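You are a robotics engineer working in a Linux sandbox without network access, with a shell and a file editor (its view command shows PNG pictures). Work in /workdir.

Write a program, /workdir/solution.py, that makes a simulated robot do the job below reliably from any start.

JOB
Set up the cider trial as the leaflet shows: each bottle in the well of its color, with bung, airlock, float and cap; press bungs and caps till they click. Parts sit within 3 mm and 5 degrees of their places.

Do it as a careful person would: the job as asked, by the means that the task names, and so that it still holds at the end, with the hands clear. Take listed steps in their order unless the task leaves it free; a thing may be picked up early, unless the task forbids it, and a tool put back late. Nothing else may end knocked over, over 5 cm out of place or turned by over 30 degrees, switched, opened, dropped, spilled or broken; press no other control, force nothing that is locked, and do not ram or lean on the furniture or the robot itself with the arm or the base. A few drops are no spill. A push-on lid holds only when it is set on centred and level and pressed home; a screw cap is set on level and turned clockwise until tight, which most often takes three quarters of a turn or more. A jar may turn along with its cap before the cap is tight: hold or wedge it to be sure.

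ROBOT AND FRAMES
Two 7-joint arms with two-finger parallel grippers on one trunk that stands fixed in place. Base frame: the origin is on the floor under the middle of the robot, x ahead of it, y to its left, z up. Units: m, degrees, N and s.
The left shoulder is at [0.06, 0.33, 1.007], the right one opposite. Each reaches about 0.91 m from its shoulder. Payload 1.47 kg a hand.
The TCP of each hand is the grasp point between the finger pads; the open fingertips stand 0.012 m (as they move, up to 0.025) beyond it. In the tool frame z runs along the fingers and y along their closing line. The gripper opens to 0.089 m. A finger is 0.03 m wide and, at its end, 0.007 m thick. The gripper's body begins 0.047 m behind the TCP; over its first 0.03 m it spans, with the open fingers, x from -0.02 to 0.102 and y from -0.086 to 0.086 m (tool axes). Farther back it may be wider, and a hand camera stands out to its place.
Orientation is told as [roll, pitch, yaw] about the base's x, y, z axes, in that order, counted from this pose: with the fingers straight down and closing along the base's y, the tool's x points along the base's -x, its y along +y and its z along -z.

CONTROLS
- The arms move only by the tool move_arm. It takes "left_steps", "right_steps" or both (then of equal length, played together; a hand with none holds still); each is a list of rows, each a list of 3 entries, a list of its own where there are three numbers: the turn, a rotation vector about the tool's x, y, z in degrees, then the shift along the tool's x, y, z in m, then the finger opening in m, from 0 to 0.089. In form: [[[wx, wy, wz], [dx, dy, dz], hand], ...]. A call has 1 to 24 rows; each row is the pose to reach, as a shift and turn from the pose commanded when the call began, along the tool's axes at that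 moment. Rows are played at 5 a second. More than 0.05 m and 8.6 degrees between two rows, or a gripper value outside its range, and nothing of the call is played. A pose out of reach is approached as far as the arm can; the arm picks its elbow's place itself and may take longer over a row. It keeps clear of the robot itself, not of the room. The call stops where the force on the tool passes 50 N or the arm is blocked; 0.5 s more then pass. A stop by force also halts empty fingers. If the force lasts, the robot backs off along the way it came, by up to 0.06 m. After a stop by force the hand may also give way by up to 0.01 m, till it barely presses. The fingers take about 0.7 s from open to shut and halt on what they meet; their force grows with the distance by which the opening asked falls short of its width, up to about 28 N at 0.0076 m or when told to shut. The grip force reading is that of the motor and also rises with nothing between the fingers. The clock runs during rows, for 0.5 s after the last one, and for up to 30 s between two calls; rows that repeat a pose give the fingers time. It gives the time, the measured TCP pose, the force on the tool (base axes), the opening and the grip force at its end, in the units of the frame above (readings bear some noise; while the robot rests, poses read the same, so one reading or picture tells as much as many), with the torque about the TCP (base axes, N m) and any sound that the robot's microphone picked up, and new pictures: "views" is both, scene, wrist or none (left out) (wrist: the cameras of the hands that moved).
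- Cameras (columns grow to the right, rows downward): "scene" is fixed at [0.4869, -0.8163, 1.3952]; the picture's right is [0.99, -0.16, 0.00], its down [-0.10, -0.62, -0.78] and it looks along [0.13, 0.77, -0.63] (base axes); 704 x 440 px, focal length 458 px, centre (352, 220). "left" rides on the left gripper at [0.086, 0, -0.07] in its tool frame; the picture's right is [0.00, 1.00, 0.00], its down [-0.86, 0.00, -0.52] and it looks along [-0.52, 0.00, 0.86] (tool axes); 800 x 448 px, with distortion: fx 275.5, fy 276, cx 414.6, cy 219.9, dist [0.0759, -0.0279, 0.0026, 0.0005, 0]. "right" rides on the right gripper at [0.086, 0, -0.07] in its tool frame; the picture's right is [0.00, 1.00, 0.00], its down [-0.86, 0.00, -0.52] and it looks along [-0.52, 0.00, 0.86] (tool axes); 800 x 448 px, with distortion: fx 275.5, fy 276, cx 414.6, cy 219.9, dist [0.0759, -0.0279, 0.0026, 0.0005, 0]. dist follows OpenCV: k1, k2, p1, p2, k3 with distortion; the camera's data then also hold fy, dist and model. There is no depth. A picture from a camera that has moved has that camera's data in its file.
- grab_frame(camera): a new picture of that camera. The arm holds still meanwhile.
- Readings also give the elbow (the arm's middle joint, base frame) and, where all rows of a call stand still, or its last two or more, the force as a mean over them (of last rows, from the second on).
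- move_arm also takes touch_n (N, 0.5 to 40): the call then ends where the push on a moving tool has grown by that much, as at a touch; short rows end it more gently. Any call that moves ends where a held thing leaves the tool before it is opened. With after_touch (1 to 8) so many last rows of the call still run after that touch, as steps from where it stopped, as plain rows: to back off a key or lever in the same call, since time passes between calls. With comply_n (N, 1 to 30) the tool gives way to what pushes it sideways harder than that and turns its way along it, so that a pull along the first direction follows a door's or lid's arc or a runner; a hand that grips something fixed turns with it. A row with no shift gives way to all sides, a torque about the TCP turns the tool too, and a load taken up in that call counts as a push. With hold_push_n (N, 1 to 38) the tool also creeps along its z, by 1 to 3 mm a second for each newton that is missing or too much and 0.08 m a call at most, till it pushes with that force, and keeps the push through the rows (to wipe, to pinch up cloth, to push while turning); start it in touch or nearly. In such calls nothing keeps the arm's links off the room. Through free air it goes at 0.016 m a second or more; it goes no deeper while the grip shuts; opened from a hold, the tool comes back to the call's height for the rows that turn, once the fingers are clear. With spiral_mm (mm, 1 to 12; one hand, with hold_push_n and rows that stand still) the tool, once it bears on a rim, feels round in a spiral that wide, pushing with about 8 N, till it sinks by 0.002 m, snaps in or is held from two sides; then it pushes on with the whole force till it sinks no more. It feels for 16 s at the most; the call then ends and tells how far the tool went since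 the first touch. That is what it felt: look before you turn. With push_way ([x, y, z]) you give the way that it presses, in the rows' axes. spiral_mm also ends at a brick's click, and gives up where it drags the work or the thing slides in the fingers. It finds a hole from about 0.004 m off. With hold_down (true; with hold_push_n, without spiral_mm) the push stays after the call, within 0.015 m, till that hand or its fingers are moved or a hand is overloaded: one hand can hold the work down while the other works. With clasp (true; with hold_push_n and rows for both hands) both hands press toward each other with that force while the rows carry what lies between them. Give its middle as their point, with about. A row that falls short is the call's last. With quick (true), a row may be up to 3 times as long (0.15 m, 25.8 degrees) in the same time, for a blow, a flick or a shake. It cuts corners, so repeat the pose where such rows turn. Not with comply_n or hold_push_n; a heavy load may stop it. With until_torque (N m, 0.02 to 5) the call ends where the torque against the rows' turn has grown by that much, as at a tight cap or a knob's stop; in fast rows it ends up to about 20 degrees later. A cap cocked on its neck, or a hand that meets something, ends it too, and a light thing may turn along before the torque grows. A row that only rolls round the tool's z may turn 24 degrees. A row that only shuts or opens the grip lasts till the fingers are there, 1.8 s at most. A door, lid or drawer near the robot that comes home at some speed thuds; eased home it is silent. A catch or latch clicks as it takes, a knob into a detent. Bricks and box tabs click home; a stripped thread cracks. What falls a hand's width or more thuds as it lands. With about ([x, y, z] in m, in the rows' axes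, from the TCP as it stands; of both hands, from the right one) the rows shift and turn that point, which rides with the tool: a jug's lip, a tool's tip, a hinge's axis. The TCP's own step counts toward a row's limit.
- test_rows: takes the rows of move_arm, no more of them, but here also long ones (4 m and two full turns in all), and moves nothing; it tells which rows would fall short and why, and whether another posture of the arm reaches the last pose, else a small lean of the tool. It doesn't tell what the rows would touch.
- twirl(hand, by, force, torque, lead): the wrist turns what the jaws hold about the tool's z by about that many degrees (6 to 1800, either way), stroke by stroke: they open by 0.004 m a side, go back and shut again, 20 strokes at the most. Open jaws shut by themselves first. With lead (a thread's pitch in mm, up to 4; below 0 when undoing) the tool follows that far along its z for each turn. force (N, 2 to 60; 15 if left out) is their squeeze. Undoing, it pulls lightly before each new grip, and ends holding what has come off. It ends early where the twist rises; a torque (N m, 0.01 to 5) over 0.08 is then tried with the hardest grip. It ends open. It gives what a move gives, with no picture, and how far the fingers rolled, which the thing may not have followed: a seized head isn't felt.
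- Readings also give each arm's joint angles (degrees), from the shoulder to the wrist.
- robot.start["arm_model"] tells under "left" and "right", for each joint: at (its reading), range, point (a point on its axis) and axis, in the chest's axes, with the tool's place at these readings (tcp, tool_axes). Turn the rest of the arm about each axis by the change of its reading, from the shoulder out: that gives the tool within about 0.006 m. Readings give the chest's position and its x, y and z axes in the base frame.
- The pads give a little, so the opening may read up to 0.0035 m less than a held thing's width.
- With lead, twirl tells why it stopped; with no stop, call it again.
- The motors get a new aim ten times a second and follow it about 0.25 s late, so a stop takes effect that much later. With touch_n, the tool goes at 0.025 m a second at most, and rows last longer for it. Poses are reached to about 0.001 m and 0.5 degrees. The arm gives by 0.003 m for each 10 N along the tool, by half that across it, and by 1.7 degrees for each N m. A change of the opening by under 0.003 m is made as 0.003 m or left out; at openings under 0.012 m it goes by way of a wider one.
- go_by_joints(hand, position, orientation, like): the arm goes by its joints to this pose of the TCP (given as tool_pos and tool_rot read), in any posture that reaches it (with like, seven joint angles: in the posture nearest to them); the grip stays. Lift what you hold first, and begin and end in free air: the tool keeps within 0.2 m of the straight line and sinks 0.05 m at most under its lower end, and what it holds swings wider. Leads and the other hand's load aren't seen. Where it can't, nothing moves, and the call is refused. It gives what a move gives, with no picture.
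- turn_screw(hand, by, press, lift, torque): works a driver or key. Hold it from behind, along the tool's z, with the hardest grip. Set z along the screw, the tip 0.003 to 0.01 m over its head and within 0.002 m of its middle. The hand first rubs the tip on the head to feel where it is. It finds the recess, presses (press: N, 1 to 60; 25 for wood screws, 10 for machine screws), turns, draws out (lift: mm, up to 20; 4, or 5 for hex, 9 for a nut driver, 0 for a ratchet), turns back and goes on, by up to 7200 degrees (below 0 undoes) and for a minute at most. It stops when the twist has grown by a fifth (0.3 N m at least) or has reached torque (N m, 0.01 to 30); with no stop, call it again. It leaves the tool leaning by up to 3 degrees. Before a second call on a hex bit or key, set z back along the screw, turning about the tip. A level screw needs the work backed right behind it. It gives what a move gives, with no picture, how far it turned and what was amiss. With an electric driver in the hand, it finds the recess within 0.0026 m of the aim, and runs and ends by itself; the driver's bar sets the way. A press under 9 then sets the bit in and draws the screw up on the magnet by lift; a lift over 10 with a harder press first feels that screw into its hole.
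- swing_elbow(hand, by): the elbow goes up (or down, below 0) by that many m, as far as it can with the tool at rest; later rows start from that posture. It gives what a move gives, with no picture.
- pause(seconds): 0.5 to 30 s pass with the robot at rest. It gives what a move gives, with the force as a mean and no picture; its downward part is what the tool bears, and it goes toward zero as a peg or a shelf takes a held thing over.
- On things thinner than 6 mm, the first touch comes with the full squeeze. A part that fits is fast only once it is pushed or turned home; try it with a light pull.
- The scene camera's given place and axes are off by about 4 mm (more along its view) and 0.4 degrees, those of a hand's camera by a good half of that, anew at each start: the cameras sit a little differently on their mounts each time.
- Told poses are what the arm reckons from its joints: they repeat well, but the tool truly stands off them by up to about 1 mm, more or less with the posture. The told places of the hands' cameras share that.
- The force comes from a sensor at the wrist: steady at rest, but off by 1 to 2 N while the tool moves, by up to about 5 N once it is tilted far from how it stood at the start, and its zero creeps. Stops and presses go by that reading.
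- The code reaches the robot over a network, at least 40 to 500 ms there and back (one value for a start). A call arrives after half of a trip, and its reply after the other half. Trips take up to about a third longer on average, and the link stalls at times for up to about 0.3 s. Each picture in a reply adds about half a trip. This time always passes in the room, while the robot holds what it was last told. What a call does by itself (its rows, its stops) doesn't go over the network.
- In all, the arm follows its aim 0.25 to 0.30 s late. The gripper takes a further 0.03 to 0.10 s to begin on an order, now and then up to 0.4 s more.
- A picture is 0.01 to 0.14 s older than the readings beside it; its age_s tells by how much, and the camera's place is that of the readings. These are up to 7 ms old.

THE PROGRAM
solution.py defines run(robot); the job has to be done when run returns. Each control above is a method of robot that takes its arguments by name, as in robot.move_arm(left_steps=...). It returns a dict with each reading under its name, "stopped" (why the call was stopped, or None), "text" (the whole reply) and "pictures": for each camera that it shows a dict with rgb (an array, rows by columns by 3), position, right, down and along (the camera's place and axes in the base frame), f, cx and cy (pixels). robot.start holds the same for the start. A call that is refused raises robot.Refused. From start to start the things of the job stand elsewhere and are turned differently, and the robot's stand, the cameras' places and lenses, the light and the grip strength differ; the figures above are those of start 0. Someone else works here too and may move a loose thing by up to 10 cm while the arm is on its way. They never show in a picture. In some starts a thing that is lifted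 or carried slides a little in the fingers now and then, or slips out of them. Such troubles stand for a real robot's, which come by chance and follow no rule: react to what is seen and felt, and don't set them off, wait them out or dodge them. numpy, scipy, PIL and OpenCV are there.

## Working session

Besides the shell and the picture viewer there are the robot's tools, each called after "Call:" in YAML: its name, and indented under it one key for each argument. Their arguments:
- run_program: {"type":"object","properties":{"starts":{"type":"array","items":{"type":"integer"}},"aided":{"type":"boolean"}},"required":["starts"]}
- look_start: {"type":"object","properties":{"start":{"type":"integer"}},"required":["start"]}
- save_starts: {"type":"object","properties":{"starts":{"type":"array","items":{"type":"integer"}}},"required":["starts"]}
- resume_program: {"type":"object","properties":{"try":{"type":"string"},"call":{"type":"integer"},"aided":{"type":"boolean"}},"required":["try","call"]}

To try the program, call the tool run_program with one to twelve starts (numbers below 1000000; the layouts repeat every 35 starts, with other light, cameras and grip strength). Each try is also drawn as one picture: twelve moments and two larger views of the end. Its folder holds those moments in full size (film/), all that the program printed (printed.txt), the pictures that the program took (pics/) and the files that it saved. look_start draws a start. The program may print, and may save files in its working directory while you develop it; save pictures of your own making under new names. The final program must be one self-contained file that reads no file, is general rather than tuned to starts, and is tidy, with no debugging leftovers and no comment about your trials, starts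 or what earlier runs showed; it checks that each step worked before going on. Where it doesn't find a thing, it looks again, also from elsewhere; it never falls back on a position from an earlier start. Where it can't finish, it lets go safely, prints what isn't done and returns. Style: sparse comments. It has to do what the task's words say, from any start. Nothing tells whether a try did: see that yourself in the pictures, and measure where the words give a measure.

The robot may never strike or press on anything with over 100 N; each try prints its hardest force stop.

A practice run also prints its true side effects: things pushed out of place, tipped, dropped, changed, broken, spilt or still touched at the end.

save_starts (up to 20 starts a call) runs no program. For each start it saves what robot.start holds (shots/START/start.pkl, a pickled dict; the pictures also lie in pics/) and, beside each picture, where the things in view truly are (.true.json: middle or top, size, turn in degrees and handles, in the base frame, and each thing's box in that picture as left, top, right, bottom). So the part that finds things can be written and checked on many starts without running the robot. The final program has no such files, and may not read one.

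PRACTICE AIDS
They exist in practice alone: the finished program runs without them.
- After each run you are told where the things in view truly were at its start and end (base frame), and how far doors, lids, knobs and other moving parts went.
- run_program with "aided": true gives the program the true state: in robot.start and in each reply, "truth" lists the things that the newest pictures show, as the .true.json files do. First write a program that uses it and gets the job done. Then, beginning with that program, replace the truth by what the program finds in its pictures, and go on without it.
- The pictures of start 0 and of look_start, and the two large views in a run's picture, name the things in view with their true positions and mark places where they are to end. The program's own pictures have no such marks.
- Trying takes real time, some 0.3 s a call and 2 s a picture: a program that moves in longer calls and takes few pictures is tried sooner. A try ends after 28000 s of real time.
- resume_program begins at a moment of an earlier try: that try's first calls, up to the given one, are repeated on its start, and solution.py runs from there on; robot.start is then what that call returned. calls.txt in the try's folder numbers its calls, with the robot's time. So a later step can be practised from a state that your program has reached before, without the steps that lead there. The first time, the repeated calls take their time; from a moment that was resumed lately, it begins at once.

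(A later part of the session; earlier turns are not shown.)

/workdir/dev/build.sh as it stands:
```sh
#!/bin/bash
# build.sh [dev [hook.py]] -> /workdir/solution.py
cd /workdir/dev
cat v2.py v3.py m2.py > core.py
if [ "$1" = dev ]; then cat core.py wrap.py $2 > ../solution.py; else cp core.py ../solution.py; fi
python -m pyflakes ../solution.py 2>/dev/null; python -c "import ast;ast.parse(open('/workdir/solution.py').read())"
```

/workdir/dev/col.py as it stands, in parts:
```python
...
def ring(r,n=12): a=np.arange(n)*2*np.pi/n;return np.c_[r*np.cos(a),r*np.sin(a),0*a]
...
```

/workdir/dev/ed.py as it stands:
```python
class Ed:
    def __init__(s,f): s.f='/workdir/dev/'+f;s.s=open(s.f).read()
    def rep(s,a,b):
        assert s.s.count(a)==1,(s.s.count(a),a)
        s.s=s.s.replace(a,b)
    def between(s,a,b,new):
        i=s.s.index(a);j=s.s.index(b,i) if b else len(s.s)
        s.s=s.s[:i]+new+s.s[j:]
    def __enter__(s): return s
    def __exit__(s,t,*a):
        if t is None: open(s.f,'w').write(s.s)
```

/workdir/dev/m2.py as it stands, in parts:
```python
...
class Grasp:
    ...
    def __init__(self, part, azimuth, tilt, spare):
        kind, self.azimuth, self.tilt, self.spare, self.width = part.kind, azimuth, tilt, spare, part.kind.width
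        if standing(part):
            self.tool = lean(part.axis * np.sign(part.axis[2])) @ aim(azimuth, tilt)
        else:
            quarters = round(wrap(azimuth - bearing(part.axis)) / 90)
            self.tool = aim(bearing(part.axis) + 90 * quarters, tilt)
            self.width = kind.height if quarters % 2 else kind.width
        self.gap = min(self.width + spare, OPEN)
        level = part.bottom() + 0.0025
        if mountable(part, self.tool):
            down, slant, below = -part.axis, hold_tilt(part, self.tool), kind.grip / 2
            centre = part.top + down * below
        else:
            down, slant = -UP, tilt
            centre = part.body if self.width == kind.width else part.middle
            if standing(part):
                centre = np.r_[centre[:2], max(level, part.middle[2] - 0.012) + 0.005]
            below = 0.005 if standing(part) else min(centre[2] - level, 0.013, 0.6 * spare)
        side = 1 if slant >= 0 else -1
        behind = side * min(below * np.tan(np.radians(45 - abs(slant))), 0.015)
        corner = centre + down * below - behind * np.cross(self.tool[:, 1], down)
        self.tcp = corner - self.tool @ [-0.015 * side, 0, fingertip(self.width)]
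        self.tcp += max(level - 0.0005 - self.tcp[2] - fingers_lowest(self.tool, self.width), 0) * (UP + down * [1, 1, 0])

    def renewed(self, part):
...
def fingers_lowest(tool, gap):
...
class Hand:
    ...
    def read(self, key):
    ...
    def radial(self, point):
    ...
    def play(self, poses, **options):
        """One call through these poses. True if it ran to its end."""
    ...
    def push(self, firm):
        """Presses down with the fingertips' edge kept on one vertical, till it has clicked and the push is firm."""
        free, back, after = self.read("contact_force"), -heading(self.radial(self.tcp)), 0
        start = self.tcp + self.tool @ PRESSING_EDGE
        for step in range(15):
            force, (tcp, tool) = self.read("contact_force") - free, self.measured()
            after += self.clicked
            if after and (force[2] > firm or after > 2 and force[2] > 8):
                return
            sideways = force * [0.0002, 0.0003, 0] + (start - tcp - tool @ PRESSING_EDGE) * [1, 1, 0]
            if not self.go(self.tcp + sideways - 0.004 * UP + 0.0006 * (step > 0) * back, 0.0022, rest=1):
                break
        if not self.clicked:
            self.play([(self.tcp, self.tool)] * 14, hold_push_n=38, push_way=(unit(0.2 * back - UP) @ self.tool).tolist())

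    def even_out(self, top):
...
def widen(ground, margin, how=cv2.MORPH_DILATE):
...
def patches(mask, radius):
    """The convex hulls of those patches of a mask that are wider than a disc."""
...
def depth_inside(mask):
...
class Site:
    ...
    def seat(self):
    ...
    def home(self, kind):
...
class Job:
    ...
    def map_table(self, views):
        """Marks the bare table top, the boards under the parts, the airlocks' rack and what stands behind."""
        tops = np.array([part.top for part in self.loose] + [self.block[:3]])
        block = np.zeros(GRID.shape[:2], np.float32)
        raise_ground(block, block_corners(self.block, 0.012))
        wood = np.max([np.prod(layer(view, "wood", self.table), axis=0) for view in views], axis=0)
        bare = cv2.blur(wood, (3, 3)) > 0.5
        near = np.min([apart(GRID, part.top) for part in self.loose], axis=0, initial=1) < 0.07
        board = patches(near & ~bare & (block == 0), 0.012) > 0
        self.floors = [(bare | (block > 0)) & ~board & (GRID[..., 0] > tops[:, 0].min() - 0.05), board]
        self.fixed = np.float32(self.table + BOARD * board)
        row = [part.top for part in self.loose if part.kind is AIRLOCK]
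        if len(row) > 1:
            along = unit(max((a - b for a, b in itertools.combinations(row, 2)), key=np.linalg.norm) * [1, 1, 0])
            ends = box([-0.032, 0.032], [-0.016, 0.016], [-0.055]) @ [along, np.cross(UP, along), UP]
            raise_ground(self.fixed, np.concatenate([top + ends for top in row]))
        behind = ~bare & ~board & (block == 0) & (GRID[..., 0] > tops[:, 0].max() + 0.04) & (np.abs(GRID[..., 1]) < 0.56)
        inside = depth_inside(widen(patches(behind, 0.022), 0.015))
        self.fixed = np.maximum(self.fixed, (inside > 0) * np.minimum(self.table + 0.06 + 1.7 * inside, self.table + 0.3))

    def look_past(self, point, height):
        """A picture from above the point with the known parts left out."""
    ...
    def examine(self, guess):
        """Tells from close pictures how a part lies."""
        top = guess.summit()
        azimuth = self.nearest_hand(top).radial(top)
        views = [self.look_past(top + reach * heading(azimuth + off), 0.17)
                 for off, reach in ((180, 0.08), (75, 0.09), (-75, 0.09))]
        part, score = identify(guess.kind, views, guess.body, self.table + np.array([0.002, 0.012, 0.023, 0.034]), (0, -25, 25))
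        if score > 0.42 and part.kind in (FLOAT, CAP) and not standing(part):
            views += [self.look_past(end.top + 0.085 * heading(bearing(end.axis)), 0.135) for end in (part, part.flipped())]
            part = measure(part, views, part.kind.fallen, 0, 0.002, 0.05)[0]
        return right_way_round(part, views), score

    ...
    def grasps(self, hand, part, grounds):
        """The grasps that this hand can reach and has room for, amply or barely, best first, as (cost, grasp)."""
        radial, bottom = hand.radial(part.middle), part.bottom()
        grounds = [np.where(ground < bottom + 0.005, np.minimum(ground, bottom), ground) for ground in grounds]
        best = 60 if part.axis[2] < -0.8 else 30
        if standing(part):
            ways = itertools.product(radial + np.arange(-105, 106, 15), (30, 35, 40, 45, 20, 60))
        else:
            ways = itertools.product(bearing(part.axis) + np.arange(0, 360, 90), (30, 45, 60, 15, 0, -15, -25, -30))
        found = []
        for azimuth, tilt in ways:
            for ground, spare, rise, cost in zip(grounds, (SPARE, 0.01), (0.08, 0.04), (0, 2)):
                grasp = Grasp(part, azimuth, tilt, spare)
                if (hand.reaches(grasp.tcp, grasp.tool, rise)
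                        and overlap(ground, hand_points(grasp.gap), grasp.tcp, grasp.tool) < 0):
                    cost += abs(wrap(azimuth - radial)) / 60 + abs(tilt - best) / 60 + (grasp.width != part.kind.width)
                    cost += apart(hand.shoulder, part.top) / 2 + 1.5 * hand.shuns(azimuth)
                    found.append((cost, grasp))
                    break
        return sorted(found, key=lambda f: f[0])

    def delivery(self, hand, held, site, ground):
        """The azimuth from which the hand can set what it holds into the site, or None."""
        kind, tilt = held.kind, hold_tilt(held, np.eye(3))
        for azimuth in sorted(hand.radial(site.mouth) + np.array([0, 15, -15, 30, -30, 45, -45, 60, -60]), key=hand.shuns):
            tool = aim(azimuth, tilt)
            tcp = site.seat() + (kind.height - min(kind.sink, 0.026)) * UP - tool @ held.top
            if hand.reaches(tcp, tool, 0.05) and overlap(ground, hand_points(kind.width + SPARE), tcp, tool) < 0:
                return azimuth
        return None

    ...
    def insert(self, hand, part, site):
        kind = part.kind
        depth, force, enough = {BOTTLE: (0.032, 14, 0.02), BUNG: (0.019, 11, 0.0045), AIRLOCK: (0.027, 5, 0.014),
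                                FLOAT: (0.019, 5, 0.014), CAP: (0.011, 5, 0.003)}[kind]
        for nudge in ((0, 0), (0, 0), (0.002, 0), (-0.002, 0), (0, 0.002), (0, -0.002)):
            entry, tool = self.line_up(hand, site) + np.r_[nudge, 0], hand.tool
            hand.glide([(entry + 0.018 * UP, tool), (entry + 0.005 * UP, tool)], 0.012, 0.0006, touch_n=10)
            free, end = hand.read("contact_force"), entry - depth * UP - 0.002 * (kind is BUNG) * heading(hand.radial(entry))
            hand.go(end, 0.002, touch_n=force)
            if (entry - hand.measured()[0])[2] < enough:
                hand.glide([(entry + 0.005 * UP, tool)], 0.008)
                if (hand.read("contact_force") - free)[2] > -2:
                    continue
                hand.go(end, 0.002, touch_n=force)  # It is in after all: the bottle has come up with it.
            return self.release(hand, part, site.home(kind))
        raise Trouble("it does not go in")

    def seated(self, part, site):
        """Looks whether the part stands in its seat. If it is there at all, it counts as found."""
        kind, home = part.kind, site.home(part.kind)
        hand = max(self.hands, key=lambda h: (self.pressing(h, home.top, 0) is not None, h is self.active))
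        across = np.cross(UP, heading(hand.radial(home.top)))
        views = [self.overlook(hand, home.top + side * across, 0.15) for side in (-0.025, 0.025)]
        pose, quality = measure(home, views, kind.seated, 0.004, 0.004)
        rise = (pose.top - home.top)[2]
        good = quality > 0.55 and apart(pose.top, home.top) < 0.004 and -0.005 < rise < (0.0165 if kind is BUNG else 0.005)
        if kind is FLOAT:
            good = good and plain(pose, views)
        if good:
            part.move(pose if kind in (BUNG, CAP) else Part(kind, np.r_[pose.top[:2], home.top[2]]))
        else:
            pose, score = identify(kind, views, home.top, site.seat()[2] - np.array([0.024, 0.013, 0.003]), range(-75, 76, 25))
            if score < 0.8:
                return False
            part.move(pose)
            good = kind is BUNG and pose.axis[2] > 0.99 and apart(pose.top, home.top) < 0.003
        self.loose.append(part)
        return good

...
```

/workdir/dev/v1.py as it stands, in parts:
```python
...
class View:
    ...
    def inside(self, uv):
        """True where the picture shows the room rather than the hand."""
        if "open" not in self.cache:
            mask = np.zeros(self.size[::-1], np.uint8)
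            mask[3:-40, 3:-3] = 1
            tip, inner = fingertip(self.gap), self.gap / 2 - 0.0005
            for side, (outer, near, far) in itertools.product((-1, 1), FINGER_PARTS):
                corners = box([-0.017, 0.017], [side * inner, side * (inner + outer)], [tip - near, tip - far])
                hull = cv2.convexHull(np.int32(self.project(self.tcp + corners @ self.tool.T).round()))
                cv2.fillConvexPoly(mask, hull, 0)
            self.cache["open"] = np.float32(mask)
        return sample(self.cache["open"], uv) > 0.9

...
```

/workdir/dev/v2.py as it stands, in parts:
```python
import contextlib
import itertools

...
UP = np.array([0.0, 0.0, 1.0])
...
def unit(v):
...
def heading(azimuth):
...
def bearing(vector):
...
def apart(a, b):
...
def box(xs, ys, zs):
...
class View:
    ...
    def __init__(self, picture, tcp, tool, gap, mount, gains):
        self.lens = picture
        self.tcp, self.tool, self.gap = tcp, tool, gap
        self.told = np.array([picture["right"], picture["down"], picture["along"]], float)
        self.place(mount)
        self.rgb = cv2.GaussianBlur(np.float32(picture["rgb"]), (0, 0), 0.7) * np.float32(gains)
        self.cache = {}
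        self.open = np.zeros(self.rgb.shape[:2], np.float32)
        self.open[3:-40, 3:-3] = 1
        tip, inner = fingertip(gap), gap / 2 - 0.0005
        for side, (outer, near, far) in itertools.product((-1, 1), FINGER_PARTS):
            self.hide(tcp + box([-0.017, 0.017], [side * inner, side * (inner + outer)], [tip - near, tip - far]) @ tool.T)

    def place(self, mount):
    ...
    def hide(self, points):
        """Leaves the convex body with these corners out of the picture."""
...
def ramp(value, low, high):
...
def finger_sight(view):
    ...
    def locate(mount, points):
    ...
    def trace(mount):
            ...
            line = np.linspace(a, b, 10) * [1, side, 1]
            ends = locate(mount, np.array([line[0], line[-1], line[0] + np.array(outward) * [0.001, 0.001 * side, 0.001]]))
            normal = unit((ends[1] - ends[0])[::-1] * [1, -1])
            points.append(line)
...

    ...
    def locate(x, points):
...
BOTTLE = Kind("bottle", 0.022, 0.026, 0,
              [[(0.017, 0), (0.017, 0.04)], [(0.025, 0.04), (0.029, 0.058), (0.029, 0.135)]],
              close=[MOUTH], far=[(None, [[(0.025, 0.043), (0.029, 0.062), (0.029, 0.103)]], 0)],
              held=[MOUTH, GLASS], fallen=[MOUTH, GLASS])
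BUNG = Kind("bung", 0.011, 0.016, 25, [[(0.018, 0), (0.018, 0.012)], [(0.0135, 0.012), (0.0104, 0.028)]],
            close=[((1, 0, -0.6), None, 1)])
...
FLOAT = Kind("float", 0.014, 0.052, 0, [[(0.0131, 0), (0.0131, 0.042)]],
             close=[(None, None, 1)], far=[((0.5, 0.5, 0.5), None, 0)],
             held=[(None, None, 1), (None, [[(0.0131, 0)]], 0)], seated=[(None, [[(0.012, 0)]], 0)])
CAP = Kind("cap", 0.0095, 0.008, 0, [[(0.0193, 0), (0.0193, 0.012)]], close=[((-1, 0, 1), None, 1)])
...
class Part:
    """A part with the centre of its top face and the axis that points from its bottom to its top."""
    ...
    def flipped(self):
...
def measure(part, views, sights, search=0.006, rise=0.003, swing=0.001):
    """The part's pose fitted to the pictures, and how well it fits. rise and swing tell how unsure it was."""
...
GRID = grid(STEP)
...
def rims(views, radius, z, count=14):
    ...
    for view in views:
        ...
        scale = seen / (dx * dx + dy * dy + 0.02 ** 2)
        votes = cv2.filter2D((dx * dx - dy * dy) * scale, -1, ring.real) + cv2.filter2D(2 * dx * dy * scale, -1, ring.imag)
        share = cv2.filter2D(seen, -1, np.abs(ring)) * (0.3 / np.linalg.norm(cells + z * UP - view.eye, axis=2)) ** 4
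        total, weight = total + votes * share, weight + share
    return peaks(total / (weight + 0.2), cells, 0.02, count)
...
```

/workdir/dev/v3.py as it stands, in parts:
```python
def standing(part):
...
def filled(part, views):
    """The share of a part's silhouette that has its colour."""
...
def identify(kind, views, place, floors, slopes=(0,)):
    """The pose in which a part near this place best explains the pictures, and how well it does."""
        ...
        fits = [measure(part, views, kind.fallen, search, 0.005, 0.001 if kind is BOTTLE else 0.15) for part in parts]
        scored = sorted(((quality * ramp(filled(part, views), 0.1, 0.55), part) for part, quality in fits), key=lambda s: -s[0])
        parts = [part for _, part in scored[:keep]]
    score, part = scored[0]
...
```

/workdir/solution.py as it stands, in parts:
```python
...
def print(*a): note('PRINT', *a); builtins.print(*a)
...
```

```bash
cd /workdir/dev; cp v2.py v2_030.py; cp v3.py v3_030.py; cp m2.py m2_030.py; python - <<'E'
from ed import Ed
with Ed('v2.py') as e:
    e.rep('import contextlib\n','''"""Sets up the cider trial: a bottle in the well of its colour, then bung, airlock, float and cap.

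Parts are found by fitting their outlines to the hand cameras' pictures. Each one is sighted again in the
fingers, set in by touch and checked in its seat; one that has moved or fallen is searched for and taken anew.
"""

import contextlib
''')
    e.rep("""            self.hide(tcp + box([-0.017, 0.017], [side * inner, side * (inner + outer)], [tip - near, tip - far]) @ tool.T)
""","""            corners = box([-0.017, 0.017], [side * inner, side * (inner + outer)], [tip - near, tip - far])
            self.hide(tcp + corners @ tool.T)
""")
    e.rep("""            ends = locate(mount, np.array([line[0], line[-1], line[0] + np.array(outward) * [0.001, 0.001 * side, 0.001]]))
""","""            beside = line[0] + 0.001 * np.array(outward) * [1, side, 1]
            ends = locate(mount, np.array([line[0], line[-1], beside]))
""")
    e.rep("""        votes = cv2.filter2D((dx * dx - dy * dy) * scale, -1, ring.real) + cv2.filter2D(2 * dx * dy * scale, -1, ring.imag)
""","""        votes = cv2.filter2D((dx * dx - dy * dy) * scale, -1, ring.real)
        votes += cv2.filter2D(2 * dx * dy * scale, -1, ring.imag)
""")
    e.rep("""    found = []
    for score, place in places:
        part, quality = measure(Part(kind, place + top * UP), views, kind.far, 0.018 if kind is BOTTLE else 0.7 * radius)
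""","""    found, search = [], 0.018 if kind is BOTTLE else 0.7 * radius
    for score, place in places:
        part, quality = measure(Part(kind, place + top * UP), views, kind.far, search)
""")
with Ed('v3.py') as e:
    e.rep("""        scored = sorted(((quality * ramp(filled(part, views), 0.1, 0.55), part) for part, quality in fits), key=lambda s: -s[0])
""","""        scored = [(quality * ramp(filled(part, views), 0.1, 0.55), part) for part, quality in fits]
        scored.sort(key=lambda s: -s[0])
""")
with Ed('m2.py') as e:
    e.rep("""        self.tcp += max(level - 0.0005 - self.tcp[2] - fingers_lowest(self.tool, self.width), 0) * (UP + down * [1, 1, 0])
""","""        too_low = level - 0.0005 - self.tcp[2] - fingers_lowest(self.tool, self.width)
        self.tcp += max(too_low, 0) * (UP + down * [1, 1, 0])
""")
    e.rep("""            self.play([(self.tcp, self.tool)] * 14, hold_push_n=38, push_way=(unit(0.2 * back - UP) @ self.tool).tolist())
""","""            way = unit(0.2 * back - UP) @ self.tool
            self.play([(self.tcp, self.tool)] * 14, hold_push_n=38, push_way=way.tolist())
""")
    e.rep("""        behind = ~bare & ~board & (block == 0) & (GRID[..., 0] > tops[:, 0].max() + 0.04) & (np.abs(GRID[..., 1]) < 0.56)
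        inside = depth_inside(widen(patches(behind, 0.022), 0.015))
        self.fixed = np.maximum(self.fixed, (inside > 0) * np.minimum(self.table + 0.06 + 1.7 * inside, self.table + 0.3))
""","""        behind = (GRID[..., 0] > tops[:, 0].max() + 0.04) & (np.abs(GRID[..., 1]) < 0.56)
        inside = depth_inside(widen(patches(behind & ~bare & ~board & (block == 0), 0.022), 0.015))
        self.fixed = np.maximum(self.fixed, (inside > 0) * (self.table + np.minimum(0.06 + 1.7 * inside, 0.3)))
""")
    e.rep("""        part, score = identify(guess.kind, views, guess.body, self.table + np.array([0.002, 0.012, 0.023, 0.034]), (0, -25, 25))
        if score > 0.42 and part.kind in (FLOAT, CAP) and not standing(part):
            views += [self.look_past(end.top + 0.085 * heading(bearing(end.axis)), 0.135) for end in (part, part.flipped())]
""","""        floors = self.table + np.array([0.002, 0.012, 0.023, 0.034])
        part, score = identify(guess.kind, views, guess.body, floors, (0, -25, 25))
        if score > 0.42 and part.kind in (FLOAT, CAP) and not standing(part):
            for end in (part, part.flipped()):
                views.append(self.look_past(end.top + 0.085 * heading(bearing(end.axis)), 0.135))
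""")
    e.rep("""        for azimuth in sorted(hand.radial(site.mouth) + np.array([0, 15, -15, 30, -30, 45, -45, 60, -60]), key=hand.shuns):
""","""        azimuths = hand.radial(site.mouth) + np.array([0, 15, -15, 30, -30, 45, -45, 60, -60])
        for azimuth in sorted(azimuths, key=hand.shuns):
""")
    e.rep("""            free, end = hand.read("contact_force"), entry - depth * UP - 0.002 * (kind is BUNG) * heading(hand.radial(entry))
""","""            free = hand.read("contact_force")
            end = entry - depth * UP - 0.002 * (kind is BUNG) * heading(hand.radial(entry))
""")
    e.rep("""        rise = (pose.top - home.top)[2]
        good = quality > 0.55 and apart(pose.top, home.top) < 0.004 and -0.005 < rise < (0.0165 if kind is BUNG else 0.005)
""","""        rise, most = (pose.top - home.top)[2], 0.0165 if kind is BUNG else 0.005
        good = quality > 0.55 and apart(pose.top, home.top) < 0.004 and -0.005 < rise < most
""")
    e.rep("""            pose, score = identify(kind, views, home.top, site.seat()[2] - np.array([0.024, 0.013, 0.003]), range(-75, 76, 25))
""","""            floors = site.seat()[2] - np.array([0.024, 0.013, 0.003])
            pose, score = identify(kind, views, home.top, floors, range(-75, 76, 25))
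""")
E
./build.sh; awk 'length>120{print FNR": "length}' ../solution.py; grep -n "#" ../solution.py; wc ../solution.py; python - <<'E'
import ast,re,collections
s=open('/workdir/solution.py').read();t=ast.parse(s)
names=[n.name for n in ast.walk(t) if isinstance(n,(ast.FunctionDef,ast.ClassDef))]+[x.id for n in t.body if isinstance(n,ast.Assign) for y in n.targets for x in ast.walk(y) if isinstance(x,ast.Name)]
print([n for n in names if len(re.findall(r'\b'+n+r'\b',s))<2])
print([n for n,c in collections.Counter(n.name for n in t.body if hasattr(n,'name')).items() if c>1])
print(re.findall(r'open\(|pickle|truth|sleep',s))
E
md5sum ../solution.py
```

```text
931:    # Moving
1011:    # Finding things
1139:    # Planning
1244:    # Handling
1365:                hand.go(end, 0.002, touch_n=force)  # It is in after all: the bottle has come up with it.
 1506  8817 71839 ../solution.py
['run']
[]
[]
d5be0058586f020e85a76c87459bbe41  ../solution.py
```

Call:
run_program:
  starts: [120,121,122,123,124,125,126,127,128,129,130,131]
  aided: false

```text
start 120: the program ran to its end; ended at 783 s after 422 calls; force stops 0; side effects: none; picture: runs/031_start120/film.png
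truly, at the start (base frame, m): soapstone block middle [0.746, -0.081, 0.757], turned -82.0 degrees; red label bottle middle [0.684, 0.33, 0.815], turned -87.0 degrees; airlock middle [0.59, -0.284, 0.789], turned -91.0 degrees; airlock float middle [0.589, -0.349, 0.769], turned -91.0 degrees; yellow label bottle middle [0.774, 0.336, 0.815], turned -87.0 degrees; airlock middle [0.68, -0.286, 0.789], turned -91.0 degrees; airlock float middle [0.679, -0.351, 0.769], turned -91.0 degrees; green label bottle middle [0.594, 0.325, 0.815], turned -87.0 degrees; airlock middle [0.77, -0.287, 0.789], turned -91.0 degrees; airlock float middle [0.769, -0.352, 0.769], turned -91.0 degrees; rubber bung middle [0.6, 0.23, 0.762], turned -87.0 degrees; dust cap middle [0.588, -0.415, 0.754], turned -91.0 degrees; rubber bung middle [0.689, 0.236, 0.762], turned -87.0 degrees; dust cap middle [0.678, -0.417, 0.754], turned -91.0 degrees; rubber bung middle [0.779, 0.241, 0.762], turned -87.0 degrees; dust cap middle [0.768, -0.418, 0.754], turned -91.0 degrees
truly, at the end (base frame, m): soapstone block middle [0.747, -0.081, 0.757], turned -82.0 degrees; red label bottle middle [0.736, 0.003, 0.816], turned -113.0 degrees; airlock middle [0.735, 0.003, 0.911], turned -70.0 degrees; airlock float middle [0.736, 0.004, 0.92], turned -62.0 degrees; yellow label bottle middle [0.746, -0.082, 0.816], turned -118.0 degrees; airlock middle [0.746, -0.082, 0.911], turned -80.0 degrees; airlock float middle [0.746, -0.081, 0.92], turned -68.0 degrees; green label bottle middle [0.758, -0.166, 0.816], turned -121.0 degrees; airlock middle [0.758, -0.166, 0.911], turned -81.0 degrees; airlock float middle [0.758, -0.166, 0.92], turned -75.0 degrees; rubber bung middle [0.758, -0.166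, 0.882], turned -121.0 degrees; dust cap middle [0.735, 0.003, 0.949], turned -53.0 degrees; rubber bung middle [0.746, -0.082, 0.882], turned -107.0 degrees; dust cap middle [0.746, -0.082, 0.949], turned -62.0 degrees; rubber bung middle [0.736, 0.003, 0.882], turned -104.0 degrees; dust cap middle [0.758, -0.166, 0.949], turned -68.0 degrees

start 121: the program ran to its end; ended at 1038 s after 436 calls; force stops 0; side effects: none; picture: runs/031_start121/film.png
truly, at the start (base frame, m): soapstone block middle [0.706, 0.024, 0.757], turned -105.0 degrees; red label bottle middle [0.688, 0.368, 0.815], turned -92.0 degrees; airlock middle [0.595, -0.28, 0.789], turned -90.0 degrees; airlock float middle [0.595, -0.345, 0.769], turned -90.0 degrees; yellow label bottle middle [0.778, 0.365, 0.815], turned -92.0 degrees; airlock middle [0.685, -0.28, 0.789], turned -90.0 degrees; airlock float middle [0.685, -0.345, 0.769], turned -90.0 degrees; green label bottle middle [0.598, 0.372, 0.815], turned -92.0 degrees; airlock middle [0.775, -0.28, 0.789], turned -90.0 degrees; airlock float middle [0.775, -0.345, 0.769], turned -90.0 degrees; rubber bung middle [0.594, 0.277, 0.762], turned -92.0 degrees; dust cap middle [0.595, -0.411, 0.754], turned -90.0 degrees; rubber bung middle [0.684, 0.273, 0.762], turned -92.0 degrees; dust cap middle [0.685, -0.411, 0.754], turned -90.0 degrees; rubber bung middle [0.774, 0.27, 0.762], turned -92.0 degrees; dust cap middle [0.775, -0.411, 0.754], turned -90.0 degrees
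truly, at the end (base frame, m): soapstone block middle [0.706, 0.024, 0.757], turned -105.0 degrees; red label bottle middle [0.728, 0.106, 0.816], turned -115.0 degrees; airlock middle [0.728, 0.107, 0.911], turned -62.0 degrees; airlock float middle [0.727, 0.107, 0.92], turned -57.0 degrees; yellow label bottle middle [0.706, 0.024, 0.816], turned -125.0 degrees; airlock middle [0.705, 0.023, 0.912], turned -135.0 degrees; airlock float middle [0.705, 0.022, 0.92], turned -57.0 degrees; green label bottle middle [0.684, -0.058, 0.816], turned -129.0 degrees; airlock middle [0.684, -0.058, 0.911], turned -70.0 degrees; airlock float middle [0.683, -0.059, 0.92], turned -67.0 degrees; rubber bung middle [0.684, -0.058, 0.882], turned -118.0 degrees; dust cap middle [0.728, 0.107, 0.949], turned -45.0 degrees; rubber bung middle [0.706, 0.024, 0.882], turned -112.0 degrees; dust cap middle [0.705, 0.022, 0.949], turned -53.0 degrees; rubber bung middle [0.728, 0.106, 0.882], turned -101.0 degrees; dust cap middle [0.684, -0.058, 0.949], turned -59.0 degrees
The airlock: it slipped out of the fingers.

start 122: the program ran to its end; ended at 845 s after 411 calls; force stops 0; side effects: none; picture: runs/031_start122/film.png
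truly, at the start (base frame, m): soapstone block middle [0.727, -0.036, 0.757], turned -92.0 degrees; red label bottle middle [0.671, 0.364, 0.815], turned -94.0 degrees; airlock middle [0.595, -0.28, 0.789], turned -90.0 degrees; airlock float middle [0.595, -0.345, 0.769], turned -90.0 degrees; yellow label bottle middle [0.761, 0.357, 0.815], turned -94.0 degrees; airlock middle [0.685, -0.28, 0.789], turned -90.0 degrees; airlock float middle [0.685, -0.345, 0.769], turned -90.0 degrees; green label bottle middle [0.582, 0.37, 0.815], turned -94.0 degrees; airlock middle [0.775, -0.28, 0.789], turned -90.0 degrees; airlock float middle [0.775, -0.345, 0.769], turned -90.0 degrees; rubber bung middle [0.574, 0.276, 0.762], turned -94.0 degrees; dust cap middle [0.595, -0.411, 0.754], turned -90.0 degrees; rubber bung middle [0.664, 0.269, 0.762], turned -94.0 degrees; dust cap middle [0.685, -0.411, 0.754], turned -90.0 degrees; rubber bung middle [0.754, 0.262, 0.762], turned -94.0 degrees; dust cap middle [0.775, -0.411, 0.754], turned -90.0 degrees
truly, at the end (base frame, m): soapstone block middle [0.728, -0.036, 0.757], turned -92.0 degrees; red label bottle middle [0.73, 0.048, 0.816], turned -120.0 degrees; airlock middle [0.73, 0.048, 0.911], turned -66.0 degrees; airlock float middle [0.731, 0.049, 0.92], turned -58.0 degrees; yellow label bottle middle [0.728, -0.036, 0.816], turned -126.0 degrees; airlock middle [0.728, -0.035, 0.912], turned -71.0 degrees; airlock float middle [0.729, -0.034, 0.92], turned -64.0 degrees; green label bottle middle [0.724, -0.122, 0.816], turned -133.0 degrees; airlock middle [0.724, -0.122, 0.911], turned -78.0 degrees; airlock float middle [0.723, -0.123, 0.92], turned -70.0 degrees; rubber bung middle [0.724, -0.122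, 0.882], turned -122.0 degrees; dust cap middle [0.73, 0.048, 0.949], turned -52.0 degrees; rubber bung middle [0.728, -0.036, 0.882], turned -117.0 degrees; dust cap middle [0.728, -0.035, 0.949], turned -58.0 degrees; rubber bung middle [0.73, 0.048, 0.882], turned -111.0 degrees; dust cap middle [0.724, -0.122, 0.949], turned -66.0 degrees

start 123: the program ran to its end; ended at 770 s after 409 calls; force stops 0; side effects: none; picture: runs/031_start123/film.png
truly, at the start (base frame, m): soapstone block middle [0.71, -0.053, 0.757], turned -85.0 degrees; red label bottle middle [0.678, 0.34, 0.815], turned -101.0 degrees; airlock middle [0.595, -0.28, 0.789], turned -90.0 degrees; airlock float middle [0.595, -0.345, 0.769], turned -90.0 degrees; yellow label bottle middle [0.766, 0.322, 0.815], turned -101.0 degrees; airlock middle [0.685, -0.28, 0.789], turned -90.0 degrees; airlock float middle [0.685, -0.345, 0.769], turned -90.0 degrees; green label bottle middle [0.59, 0.358, 0.815], turned -101.0 degrees; airlock middle [0.775, -0.28, 0.789], turned -90.0 degrees; airlock float middle [0.775, -0.345, 0.769], turned -90.0 degrees; rubber bung middle [0.571, 0.265, 0.762], turned -101.0 degrees; dust cap middle [0.595, -0.411, 0.754], turned -90.0 degrees; rubber bung middle [0.659, 0.247, 0.762], turned -101.0 degrees; dust cap middle [0.685, -0.411, 0.754], turned -90.0 degrees; rubber bung middle [0.747, 0.229, 0.762], turned -101.0 degrees; dust cap middle [0.775, -0.411, 0.754], turned -90.0 degrees
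truly, at the end (base frame, m): soapstone block middle [0.71, -0.053, 0.757], turned -85.0 degrees; red label bottle middle [0.703, 0.032, 0.816], turned -127.0 degrees; airlock middle [0.703, 0.032, 0.911], turned -66.0 degrees; airlock float middle [0.703, 0.03, 0.92], turned -60.0 degrees; yellow label bottle middle [0.711, -0.053, 0.816], turned -130.0 degrees; airlock middle [0.711, -0.053, 0.911], turned -72.0 degrees; airlock float middle [0.712, -0.054, 0.92], turned -68.0 degrees; green label bottle middle [0.718, -0.137, 0.816], turned -141.0 degrees; airlock middle [0.717, -0.137, 0.911], turned -77.0 degrees; airlock float middle [0.717, -0.138, 0.92], turned -72.0 degrees; rubber bung middle [0.718, -0.137, 0.882], turned -129.0 degrees; dust cap middle [0.703, 0.032, 0.949], turned -52.0 degrees; rubber bung middle [0.711, -0.053, 0.882], turned -123.0 degrees; dust cap middle [0.711, -0.053, 0.949], turned -60.0 degrees; rubber bung middle [0.703, 0.032, 0.882], turned -118.0 degrees; dust cap middle [0.717, -0.137, 0.949], turned -67.0 degrees

start 124: the program ran to its end; ended at 782 s after 398 calls; force stops 0; side effects: none; picture: runs/031_start124/film.png
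truly, at the start (base frame, m): soapstone block middle [0.655, -0.048, 0.757], turned -108.0 degrees; red label bottle middle [0.702, 0.334, 0.815], turned -98.0 degrees; airlock middle [0.595, -0.28, 0.789], turned -90.0 degrees; airlock float middle [0.595, -0.345, 0.769], turned -90.0 degrees; yellow label bottle middle [0.791, 0.321, 0.815], turned -98.0 degrees; airlock middle [0.685, -0.28, 0.789], turned -90.0 degrees; airlock float middle [0.685, -0.345, 0.769], turned -90.0 degrees; green label bottle middle [0.613, 0.348, 0.815], turned -98.0 degrees; airlock middle [0.775, -0.28, 0.789], turned -90.0 degrees; airlock float middle [0.775, -0.345, 0.769], turned -90.0 degrees; rubber bung middle [0.599, 0.254, 0.762], turned -98.0 degrees; dust cap middle [0.595, -0.411, 0.754], turned -90.0 degrees; rubber bung middle [0.688, 0.24, 0.762], turned -98.0 degrees; dust cap middle [0.685, -0.411, 0.754], turned -90.0 degrees; rubber bung middle [0.777, 0.227, 0.762], turned -98.0 degrees; dust cap middle [0.775, -0.411, 0.754], turned -90.0 degrees
truly, at the end (base frame, m): soapstone block middle [0.655, -0.048, 0.757], turned -108.0 degrees; red label bottle middle [0.682, 0.033, 0.816], turned -125.0 degrees; airlock middle [0.682, 0.033, 0.911], turned -66.0 degrees; airlock float middle [0.682, 0.032, 0.92], turned -54.0 degrees; yellow label bottle middle [0.656, -0.048, 0.816], turned -130.0 degrees; airlock middle [0.655, -0.048, 0.912], turned -70.0 degrees; airlock float middle [0.654, -0.047, 0.92], turned -63.0 degrees; green label bottle middle [0.629, -0.129, 0.816], turned -139.0 degrees; airlock middle [0.629, -0.129, 0.911], turned -75.0 degrees; airlock float middle [0.629, -0.129, 0.92], turned -69.0 degrees; rubber bung middle [0.629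, -0.129, 0.882], turned -129.0 degrees; dust cap middle [0.682, 0.033, 0.949], turned -50.0 degrees; rubber bung middle [0.656, -0.048, 0.882], turned -122.0 degrees; dust cap middle [0.655, -0.048, 0.949], turned -57.0 degrees; rubber bung middle [0.682, 0.033, 0.882], turned -115.0 degrees; dust cap middle [0.629, -0.129, 0.949], turned -64.0 degrees

start 125: the program ran to its end; ended at 771 s after 411 calls; force stops 0; side effects: none; picture: runs/031_start125/film.png
truly, at the start (base frame, m): soapstone block middle [0.689, -0.021, 0.757], turned -119.0 degrees; red label bottle middle [0.698, 0.335, 0.815], turned -90.0 degrees; airlock middle [0.595, -0.28, 0.789], turned -90.0 degrees; airlock float middle [0.595, -0.345, 0.769], turned -90.0 degrees; yellow label bottle middle [0.788, 0.335, 0.815], turned -90.0 degrees; airlock middle [0.685, -0.28, 0.789], turned -90.0 degrees; airlock float middle [0.685, -0.345, 0.769], turned -90.0 degrees; green label bottle middle [0.608, 0.335, 0.815], turned -90.0 degrees; airlock middle [0.775, -0.28, 0.789], turned -90.0 degrees; airlock float middle [0.775, -0.345, 0.769], turned -90.0 degrees; rubber bung middle [0.608, 0.24, 0.762], turned -90.0 degrees; dust cap middle [0.595, -0.411, 0.754], turned -90.0 degrees; rubber bung middle [0.698, 0.24, 0.762], turned -90.0 degrees; dust cap middle [0.685, -0.411, 0.754], turned -90.0 degrees; rubber bung middle [0.788, 0.24, 0.762], turned -90.0 degrees; dust cap middle [0.775, -0.411, 0.754], turned -90.0 degrees
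truly, at the end (base frame, m): soapstone block middle [0.689, -0.021, 0.757], turned -119.0 degrees; red label bottle middle [0.729, 0.053, 0.816], turned -112.0 degrees; airlock middle [0.729, 0.054, 0.911], turned -66.0 degrees; airlock float middle [0.729, 0.053, 0.92], turned -44.0 degrees; yellow label bottle middle [0.689, -0.022, 0.816], turned -119.0 degrees; airlock middle [0.689, -0.022, 0.911], turned -68.0 degrees; airlock float middle [0.689, -0.021, 0.92], turned -62.0 degrees; green label bottle middle [0.648, -0.096, 0.816], turned -126.0 degrees; airlock middle [0.648, -0.096, 0.911], turned -73.0 degrees; airlock float middle [0.649, -0.097, 0.92], turned -70.0 degrees; rubber bung middle [0.648, -0.096, 0.882], turned -114.0 degrees; dust cap middle [0.729, 0.054, 0.949], turned -51.0 degrees; rubber bung middle [0.689, -0.022, 0.882], turned -108.0 degrees; dust cap middle [0.689, -0.022, 0.949], turned -56.0 degrees; rubber bung middle [0.729, 0.053, 0.882], turned -101.0 degrees; dust cap middle [0.648, -0.096, 0.949], turned -61.0 degrees

start 126: the program ran to its end; ended at 830 s after 430 calls; force stops 0; side effects: none; picture: runs/031_start126/film.png
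truly, at the start (base frame, m): soapstone block middle [0.693, 0.006, 0.757], turned -91.0 degrees; red label bottle middle [0.682, 0.37, 0.815], turned -91.0 degrees; airlock middle [0.59, -0.3, 0.789], turned -89.0 degrees; airlock float middle [0.591, -0.365, 0.769], turned -89.0 degrees; yellow label bottle middle [0.772, 0.37, 0.815], turned -91.0 degrees; airlock middle [0.68, -0.298, 0.789], turned -89.0 degrees; airlock float middle [0.681, -0.363, 0.769], turned -89.0 degrees; green label bottle middle [0.592, 0.371, 0.815], turned -91.0 degrees; airlock middle [0.77, -0.297, 0.789], turned -89.0 degrees; airlock float middle [0.771, -0.362, 0.769], turned -89.0 degrees; rubber bung middle [0.591, 0.276, 0.762], turned -91.0 degrees; dust cap middle [0.592, -0.431, 0.754], turned -89.0 degrees; rubber bung middle [0.681, 0.275, 0.762], turned -91.0 degrees; dust cap middle [0.682, -0.429, 0.754], turned -89.0 degrees; rubber bung middle [0.771, 0.275, 0.762], turned -91.0 degrees; dust cap middle [0.772, -0.428, 0.754], turned -89.0 degrees
truly, at the end (base frame, m): soapstone block middle [0.693, 0.006, 0.757], turned -91.0 degrees; red label bottle middle [0.695, 0.09, 0.816], turned -115.0 degrees; airlock middle [0.695, 0.09, 0.911], turned -59.0 degrees; airlock float middle [0.695, 0.089, 0.92], turned -49.0 degrees; yellow label bottle middle [0.694, 0.005, 0.816], turned -126.0 degrees; airlock middle [0.694, 0.005, 0.911], turned -64.0 degrees; airlock float middle [0.695, 0.005, 0.92], turned -61.0 degrees; green label bottle middle [0.692, -0.079, 0.816], turned -128.0 degrees; airlock middle [0.692, -0.08, 0.911], turned -70.0 degrees; airlock float middle [0.692, -0.08, 0.92], turned -69.0 degrees; rubber bung middle [0.692, -0.079, 0.882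], turned -117.0 degrees; dust cap middle [0.695, 0.09, 0.949], turned -43.0 degrees; rubber bung middle [0.694, 0.005, 0.882], turned -109.0 degrees; dust cap middle [0.694, 0.005, 0.949], turned -51.0 degrees; rubber bung middle [0.695, 0.09, 0.882], turned -107.0 degrees; dust cap middle [0.692, -0.08, 0.949], turned -58.0 degrees
The bung: it is not where it was.

start 127: the program ran to its end; ended at 837 s after 425 calls; force stops 0; side effects: none; picture: runs/031_start127/film.png
truly, at the start (base frame, m): soapstone block middle [0.815, -0.072, 0.757], turned -79.0 degrees; red label bottle middle [0.705, 0.337, 0.815], turned -100.0 degrees; airlock middle [0.589, -0.281, 0.789], turned -90.0 degrees; airlock float middle [0.589, -0.346, 0.769], turned -90.0 degrees; yellow label bottle middle [0.793, 0.322, 0.815], turned -100.0 degrees; airlock middle [0.679, -0.282, 0.789], turned -90.0 degrees; airlock float middle [0.679, -0.347, 0.769], turned -90.0 degrees; green label bottle middle [0.616, 0.352, 0.815], turned -100.0 degrees; airlock middle [0.769, -0.282, 0.789], turned -90.0 degrees; airlock float middle [0.769, -0.347, 0.769], turned -90.0 degrees; rubber bung middle [0.6, 0.259, 0.762], turned -100.0 degrees; dust cap middle [0.588, -0.412, 0.754], turned -90.0 degrees; rubber bung middle [0.689, 0.244, 0.762], turned -100.0 degrees; dust cap middle [0.678, -0.413, 0.754], turned -90.0 degrees; rubber bung middle [0.778, 0.228, 0.762], turned -100.0 degrees; dust cap middle [0.768, -0.413, 0.754], turned -90.0 degrees
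truly, at the end (base frame, m): soapstone block middle [0.815, -0.072, 0.757], turned -79.0 degrees; red label bottle middle [0.798, 0.012, 0.816], turned -124.0 degrees; airlock middle [0.797, 0.012, 0.911], turned -71.0 degrees; airlock float middle [0.798, 0.012, 0.92], turned -62.0 degrees; yellow label bottle middle [0.815, -0.072, 0.816], turned -130.0 degrees; airlock middle [0.814, -0.071, 0.911], turned -82.0 degrees; airlock float middle [0.815, -0.072, 0.92], turned -63.0 degrees; green label bottle middle [0.832, -0.156, 0.816], turned -150.0 degrees; airlock middle [0.832, -0.156, 0.911], turned -81.0 degrees; airlock float middle [0.833, -0.157, 0.92], turned -78.0 degrees; rubber bung middle [0.832, -0.156, 0.882], turned -135.0 degrees; dust cap middle [0.797, 0.012, 0.949], turned -56.0 degrees; rubber bung middle [0.815, -0.072, 0.882], turned -121.0 degrees; dust cap middle [0.814, -0.071, 0.949], turned -64.0 degrees; rubber bung middle [0.798, 0.012, 0.882], turned -115.0 degrees; dust cap middle [0.832, -0.156, 0.949], turned -70.0 degrees

start 128: the program ran to its end; ended at 919 s after 471 calls; force stops 0; side effects: none; picture: runs/031_start128/film.png
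truly, at the start (base frame, m): soapstone block middle [0.77, 0.003, 0.757], turned -67.0 degrees; red label bottle middle [0.688, 0.362, 0.815], turned -95.0 degrees; airlock middle [0.592, -0.28, 0.789], turned -90.0 degrees; airlock float middle [0.592, -0.345, 0.769], turned -90.0 degrees; yellow label bottle middle [0.777, 0.354, 0.815], turned -95.0 degrees; airlock middle [0.682, -0.281, 0.789], turned -90.0 degrees; airlock float middle [0.682, -0.346, 0.769], turned -90.0 degrees; green label bottle middle [0.598, 0.369, 0.815], turned -95.0 degrees; airlock middle [0.772, -0.281, 0.789], turned -90.0 degrees; airlock float middle [0.772, -0.346, 0.769], turned -90.0 degrees; rubber bung middle [0.59, 0.274, 0.762], turned -95.0 degrees; dust cap middle [0.592, -0.411, 0.754], turned -90.0 degrees; rubber bung middle [0.68, 0.267, 0.762], turned -95.0 degrees; dust cap middle [0.682, -0.412, 0.754], turned -90.0 degrees; rubber bung middle [0.77, 0.26, 0.762], turned -95.0 degrees; dust cap middle [0.772, -0.412, 0.754], turned -90.0 degrees
truly, at the end (base frame, m): soapstone block middle [0.771, 0.003, 0.757], turned -67.0 degrees; red label bottle middle [0.737, 0.081, 0.816], turned -118.0 degrees; airlock middle [0.738, 0.081, 0.911], turned -64.0 degrees; airlock float middle [0.738, 0.081, 0.92], turned -61.0 degrees; yellow label bottle middle [0.77, 0.003, 0.816], turned -121.0 degrees; airlock middle [0.77, 0.003, 0.911], turned -70.0 degrees; airlock float middle [0.77, 0.002, 0.92], turned -67.0 degrees; green label bottle middle [0.805, -0.075, 0.816], turned -135.0 degrees; airlock middle [0.805, -0.075, 0.911], turned -75.0 degrees; airlock float middle [0.805, -0.074, 0.92], turned -72.0 degrees; rubber bung middle [0.805, -0.075, 0.882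], turned -114.0 degrees; dust cap middle [0.738, 0.081, 0.949], turned -50.0 degrees; rubber bung middle [0.77, 0.003, 0.882], turned -113.0 degrees; dust cap middle [0.77, 0.003, 0.949], turned -58.0 degrees; rubber bung middle [0.737, 0.081, 0.882], turned -109.0 degrees; dust cap middle [0.805, -0.075, 0.949], turned -126.0 degrees
The float: it is not where it was.
The cap: it slipped out of the fingers.

start 129: the program ran to its end; ended at 820 s after 414 calls; force stops 0; side effects: none; picture: runs/031_start129/film.png
truly, at the start (base frame, m): soapstone block middle [0.697, 0.02, 0.757], turned -67.0 degrees; red label bottle middle [0.68, 0.362, 0.815], turned -95.0 degrees; airlock middle [0.587, -0.319, 0.789], turned -87.0 degrees; airlock float middle [0.59, -0.384, 0.769], turned -87.0 degrees; yellow label bottle middle [0.77, 0.354, 0.815], turned -95.0 degrees; airlock middle [0.677, -0.315, 0.789], turned -87.0 degrees; airlock float middle [0.68, -0.38, 0.769], turned -87.0 degrees; green label bottle middle [0.59, 0.369, 0.815], turned -95.0 degrees; airlock middle [0.767, -0.311, 0.789], turned -87.0 degrees; airlock float middle [0.77, -0.376, 0.769], turned -87.0 degrees; rubber bung middle [0.582, 0.274, 0.762], turned -95.0 degrees; dust cap middle [0.593, -0.45, 0.754], turned -87.0 degrees; rubber bung middle [0.672, 0.267, 0.762], turned -95.0 degrees; dust cap middle [0.683, -0.446, 0.754], turned -87.0 degrees; rubber bung middle [0.762, 0.26, 0.762], turned -95.0 degrees; dust cap middle [0.773, -0.442, 0.754], turned -87.0 degrees
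truly, at the end (base frame, m): soapstone block middle [0.697, 0.02, 0.757], turned -67.0 degrees; red label bottle middle [0.664, 0.098, 0.816], turned -119.0 degrees; airlock middle [0.664, 0.097, 0.911], turned -47.0 degrees; airlock float middle [0.665, 0.097, 0.92], turned -44.0 degrees; yellow label bottle middle [0.696, 0.019, 0.816], turned -127.0 degrees; airlock middle [0.696, 0.02, 0.912], turned -61.0 degrees; airlock float middle [0.694, 0.02, 0.92], turned -49.0 degrees; green label bottle middle [0.731, -0.059, 0.816], turned -130.0 degrees; airlock middle [0.73, -0.059, 0.911], turned -58.0 degrees; airlock float middle [0.731, -0.061, 0.92], turned -58.0 degrees; rubber bung middle [0.731, -0.059, 0.882], turned -119.0 degrees; dust cap middle [0.664, 0.097, 0.949], turned -40.0 degrees; rubber bung middle [0.696, 0.02, 0.882], turned -115.0 degrees; dust cap middle [0.695, 0.02, 0.949], turned -48.0 degrees; rubber bung middle [0.664, 0.098, 0.882], turned -111.0 degrees; dust cap middle [0.73, -0.059, 0.949], turned -55.0 degrees

start 130: the program ran to its end; ended at 749 s after 411 calls; force stops 0; side effects: none; picture: runs/031_start130/film.png
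truly, at the start (base frame, m): soapstone block middle [0.693, -0.017, 0.757], turned -62.0 degrees; red label bottle middle [0.69, 0.335, 0.815], turned -93.0 degrees; airlock middle [0.595, -0.28, 0.789], turned -90.0 degrees; airlock float middle [0.595, -0.345, 0.769], turned -90.0 degrees; yellow label bottle middle [0.78, 0.33, 0.815], turned -93.0 degrees; airlock middle [0.685, -0.28, 0.789], turned -90.0 degrees; airlock float middle [0.685, -0.345, 0.769], turned -90.0 degrees; green label bottle middle [0.6, 0.34, 0.815], turned -93.0 degrees; airlock middle [0.775, -0.28, 0.789], turned -90.0 degrees; airlock float middle [0.775, -0.345, 0.769], turned -90.0 degrees; rubber bung middle [0.595, 0.245, 0.762], turned -93.0 degrees; dust cap middle [0.595, -0.411, 0.754], turned -90.0 degrees; rubber bung middle [0.684, 0.24, 0.762], turned -93.0 degrees; dust cap middle [0.685, -0.411, 0.754], turned -90.0 degrees; rubber bung middle [0.774, 0.235, 0.762], turned -93.0 degrees; dust cap middle [0.775, -0.411, 0.754], turned -90.0 degrees
truly, at the end (base frame, m): soapstone block middle [0.693, -0.017, 0.757], turned -62.0 degrees; red label bottle middle [0.653, 0.057, 0.816], turned -119.0 degrees; airlock middle [0.653, 0.057, 0.911], turned -62.0 degrees; airlock float middle [0.652, 0.057, 0.92], turned -55.0 degrees; yellow label bottle middle [0.694, -0.017, 0.816], turned -122.0 degrees; airlock middle [0.694, -0.018, 0.911], turned -68.0 degrees; airlock float middle [0.695, -0.018, 0.92], turned -62.0 degrees; green label bottle middle [0.733, -0.092, 0.816], turned -127.0 degrees; airlock middle [0.734, -0.092, 0.911], turned -75.0 degrees; airlock float middle [0.735, -0.092, 0.92], turned -65.0 degrees; rubber bung middle [0.733, -0.092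, 0.882], turned -116.0 degrees; dust cap middle [0.653, 0.057, 0.949], turned -48.0 degrees; rubber bung middle [0.694, -0.017, 0.882], turned -113.0 degrees; dust cap middle [0.694, -0.018, 0.949], turned -56.0 degrees; rubber bung middle [0.653, 0.057, 0.882], turned -110.0 degrees; dust cap middle [0.734, -0.092, 0.949], turned -62.0 degrees

start 131: the program ran to its end; ended at 827 s after 408 calls; force stops 0; side effects: none; picture: runs/031_start131/film.png
truly, at the start (base frame, m): soapstone block middle [0.748, -0.024, 0.757], turned -92.0 degrees; red label bottle middle [0.674, 0.34, 0.815], turned -82.0 degrees; airlock middle [0.595, -0.28, 0.789], turned -90.0 degrees; airlock float middle [0.595, -0.345, 0.769], turned -90.0 degrees; yellow label bottle middle [0.764, 0.352, 0.815], turned -82.0 degrees; airlock middle [0.685, -0.28, 0.789], turned -90.0 degrees; airlock float middle [0.685, -0.345, 0.769], turned -90.0 degrees; green label bottle middle [0.585, 0.328, 0.815], turned -82.0 degrees; airlock middle [0.775, -0.28, 0.789], turned -90.0 degrees; airlock float middle [0.775, -0.345, 0.769], turned -90.0 degrees; rubber bung middle [0.598, 0.234, 0.762], turned -82.0 degrees; dust cap middle [0.595, -0.411, 0.754], turned -90.0 degrees; rubber bung middle [0.687, 0.246, 0.762], turned -82.0 degrees; dust cap middle [0.685, -0.411, 0.754], turned -90.0 degrees; rubber bung middle [0.776, 0.258, 0.762], turned -82.0 degrees; dust cap middle [0.775, -0.411, 0.754], turned -90.0 degrees
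truly, at the end (base frame, m): soapstone block middle [0.748, -0.024, 0.757], turned -92.0 degrees; red label bottle middle [0.751, 0.062, 0.816], turned -105.0 degrees; airlock middle [0.75, 0.062, 0.911], turned -66.0 degrees; airlock float middle [0.75, 0.061, 0.92], turned -58.0 degrees; yellow label bottle middle [0.748, -0.024, 0.816], turned -111.0 degrees; airlock middle [0.748, -0.024, 0.911], turned -70.0 degrees; airlock float middle [0.748, -0.023, 0.92], turned -62.0 degrees; green label bottle middle [0.745, -0.108, 0.816], turned -114.0 degrees; airlock middle [0.745, -0.109, 0.912], turned -77.0 degrees; airlock float middle [0.745, -0.109, 0.92], turned -71.0 degrees; rubber bung middle [0.745, -0.108, 0.882], turned -106.0 degrees; dust cap middle [0.75, 0.062, 0.949], turned -51.0 degrees; rubber bung middle [0.748, -0.024, 0.882], turned -102.0 degrees; dust cap middle [0.748, -0.024, 0.949], turned -56.0 degrees; rubber bung middle [0.751, 0.062, 0.882], turned -97.0 degrees; dust cap middle [0.745, -0.109, 0.949], turned -65.0 degrees
```

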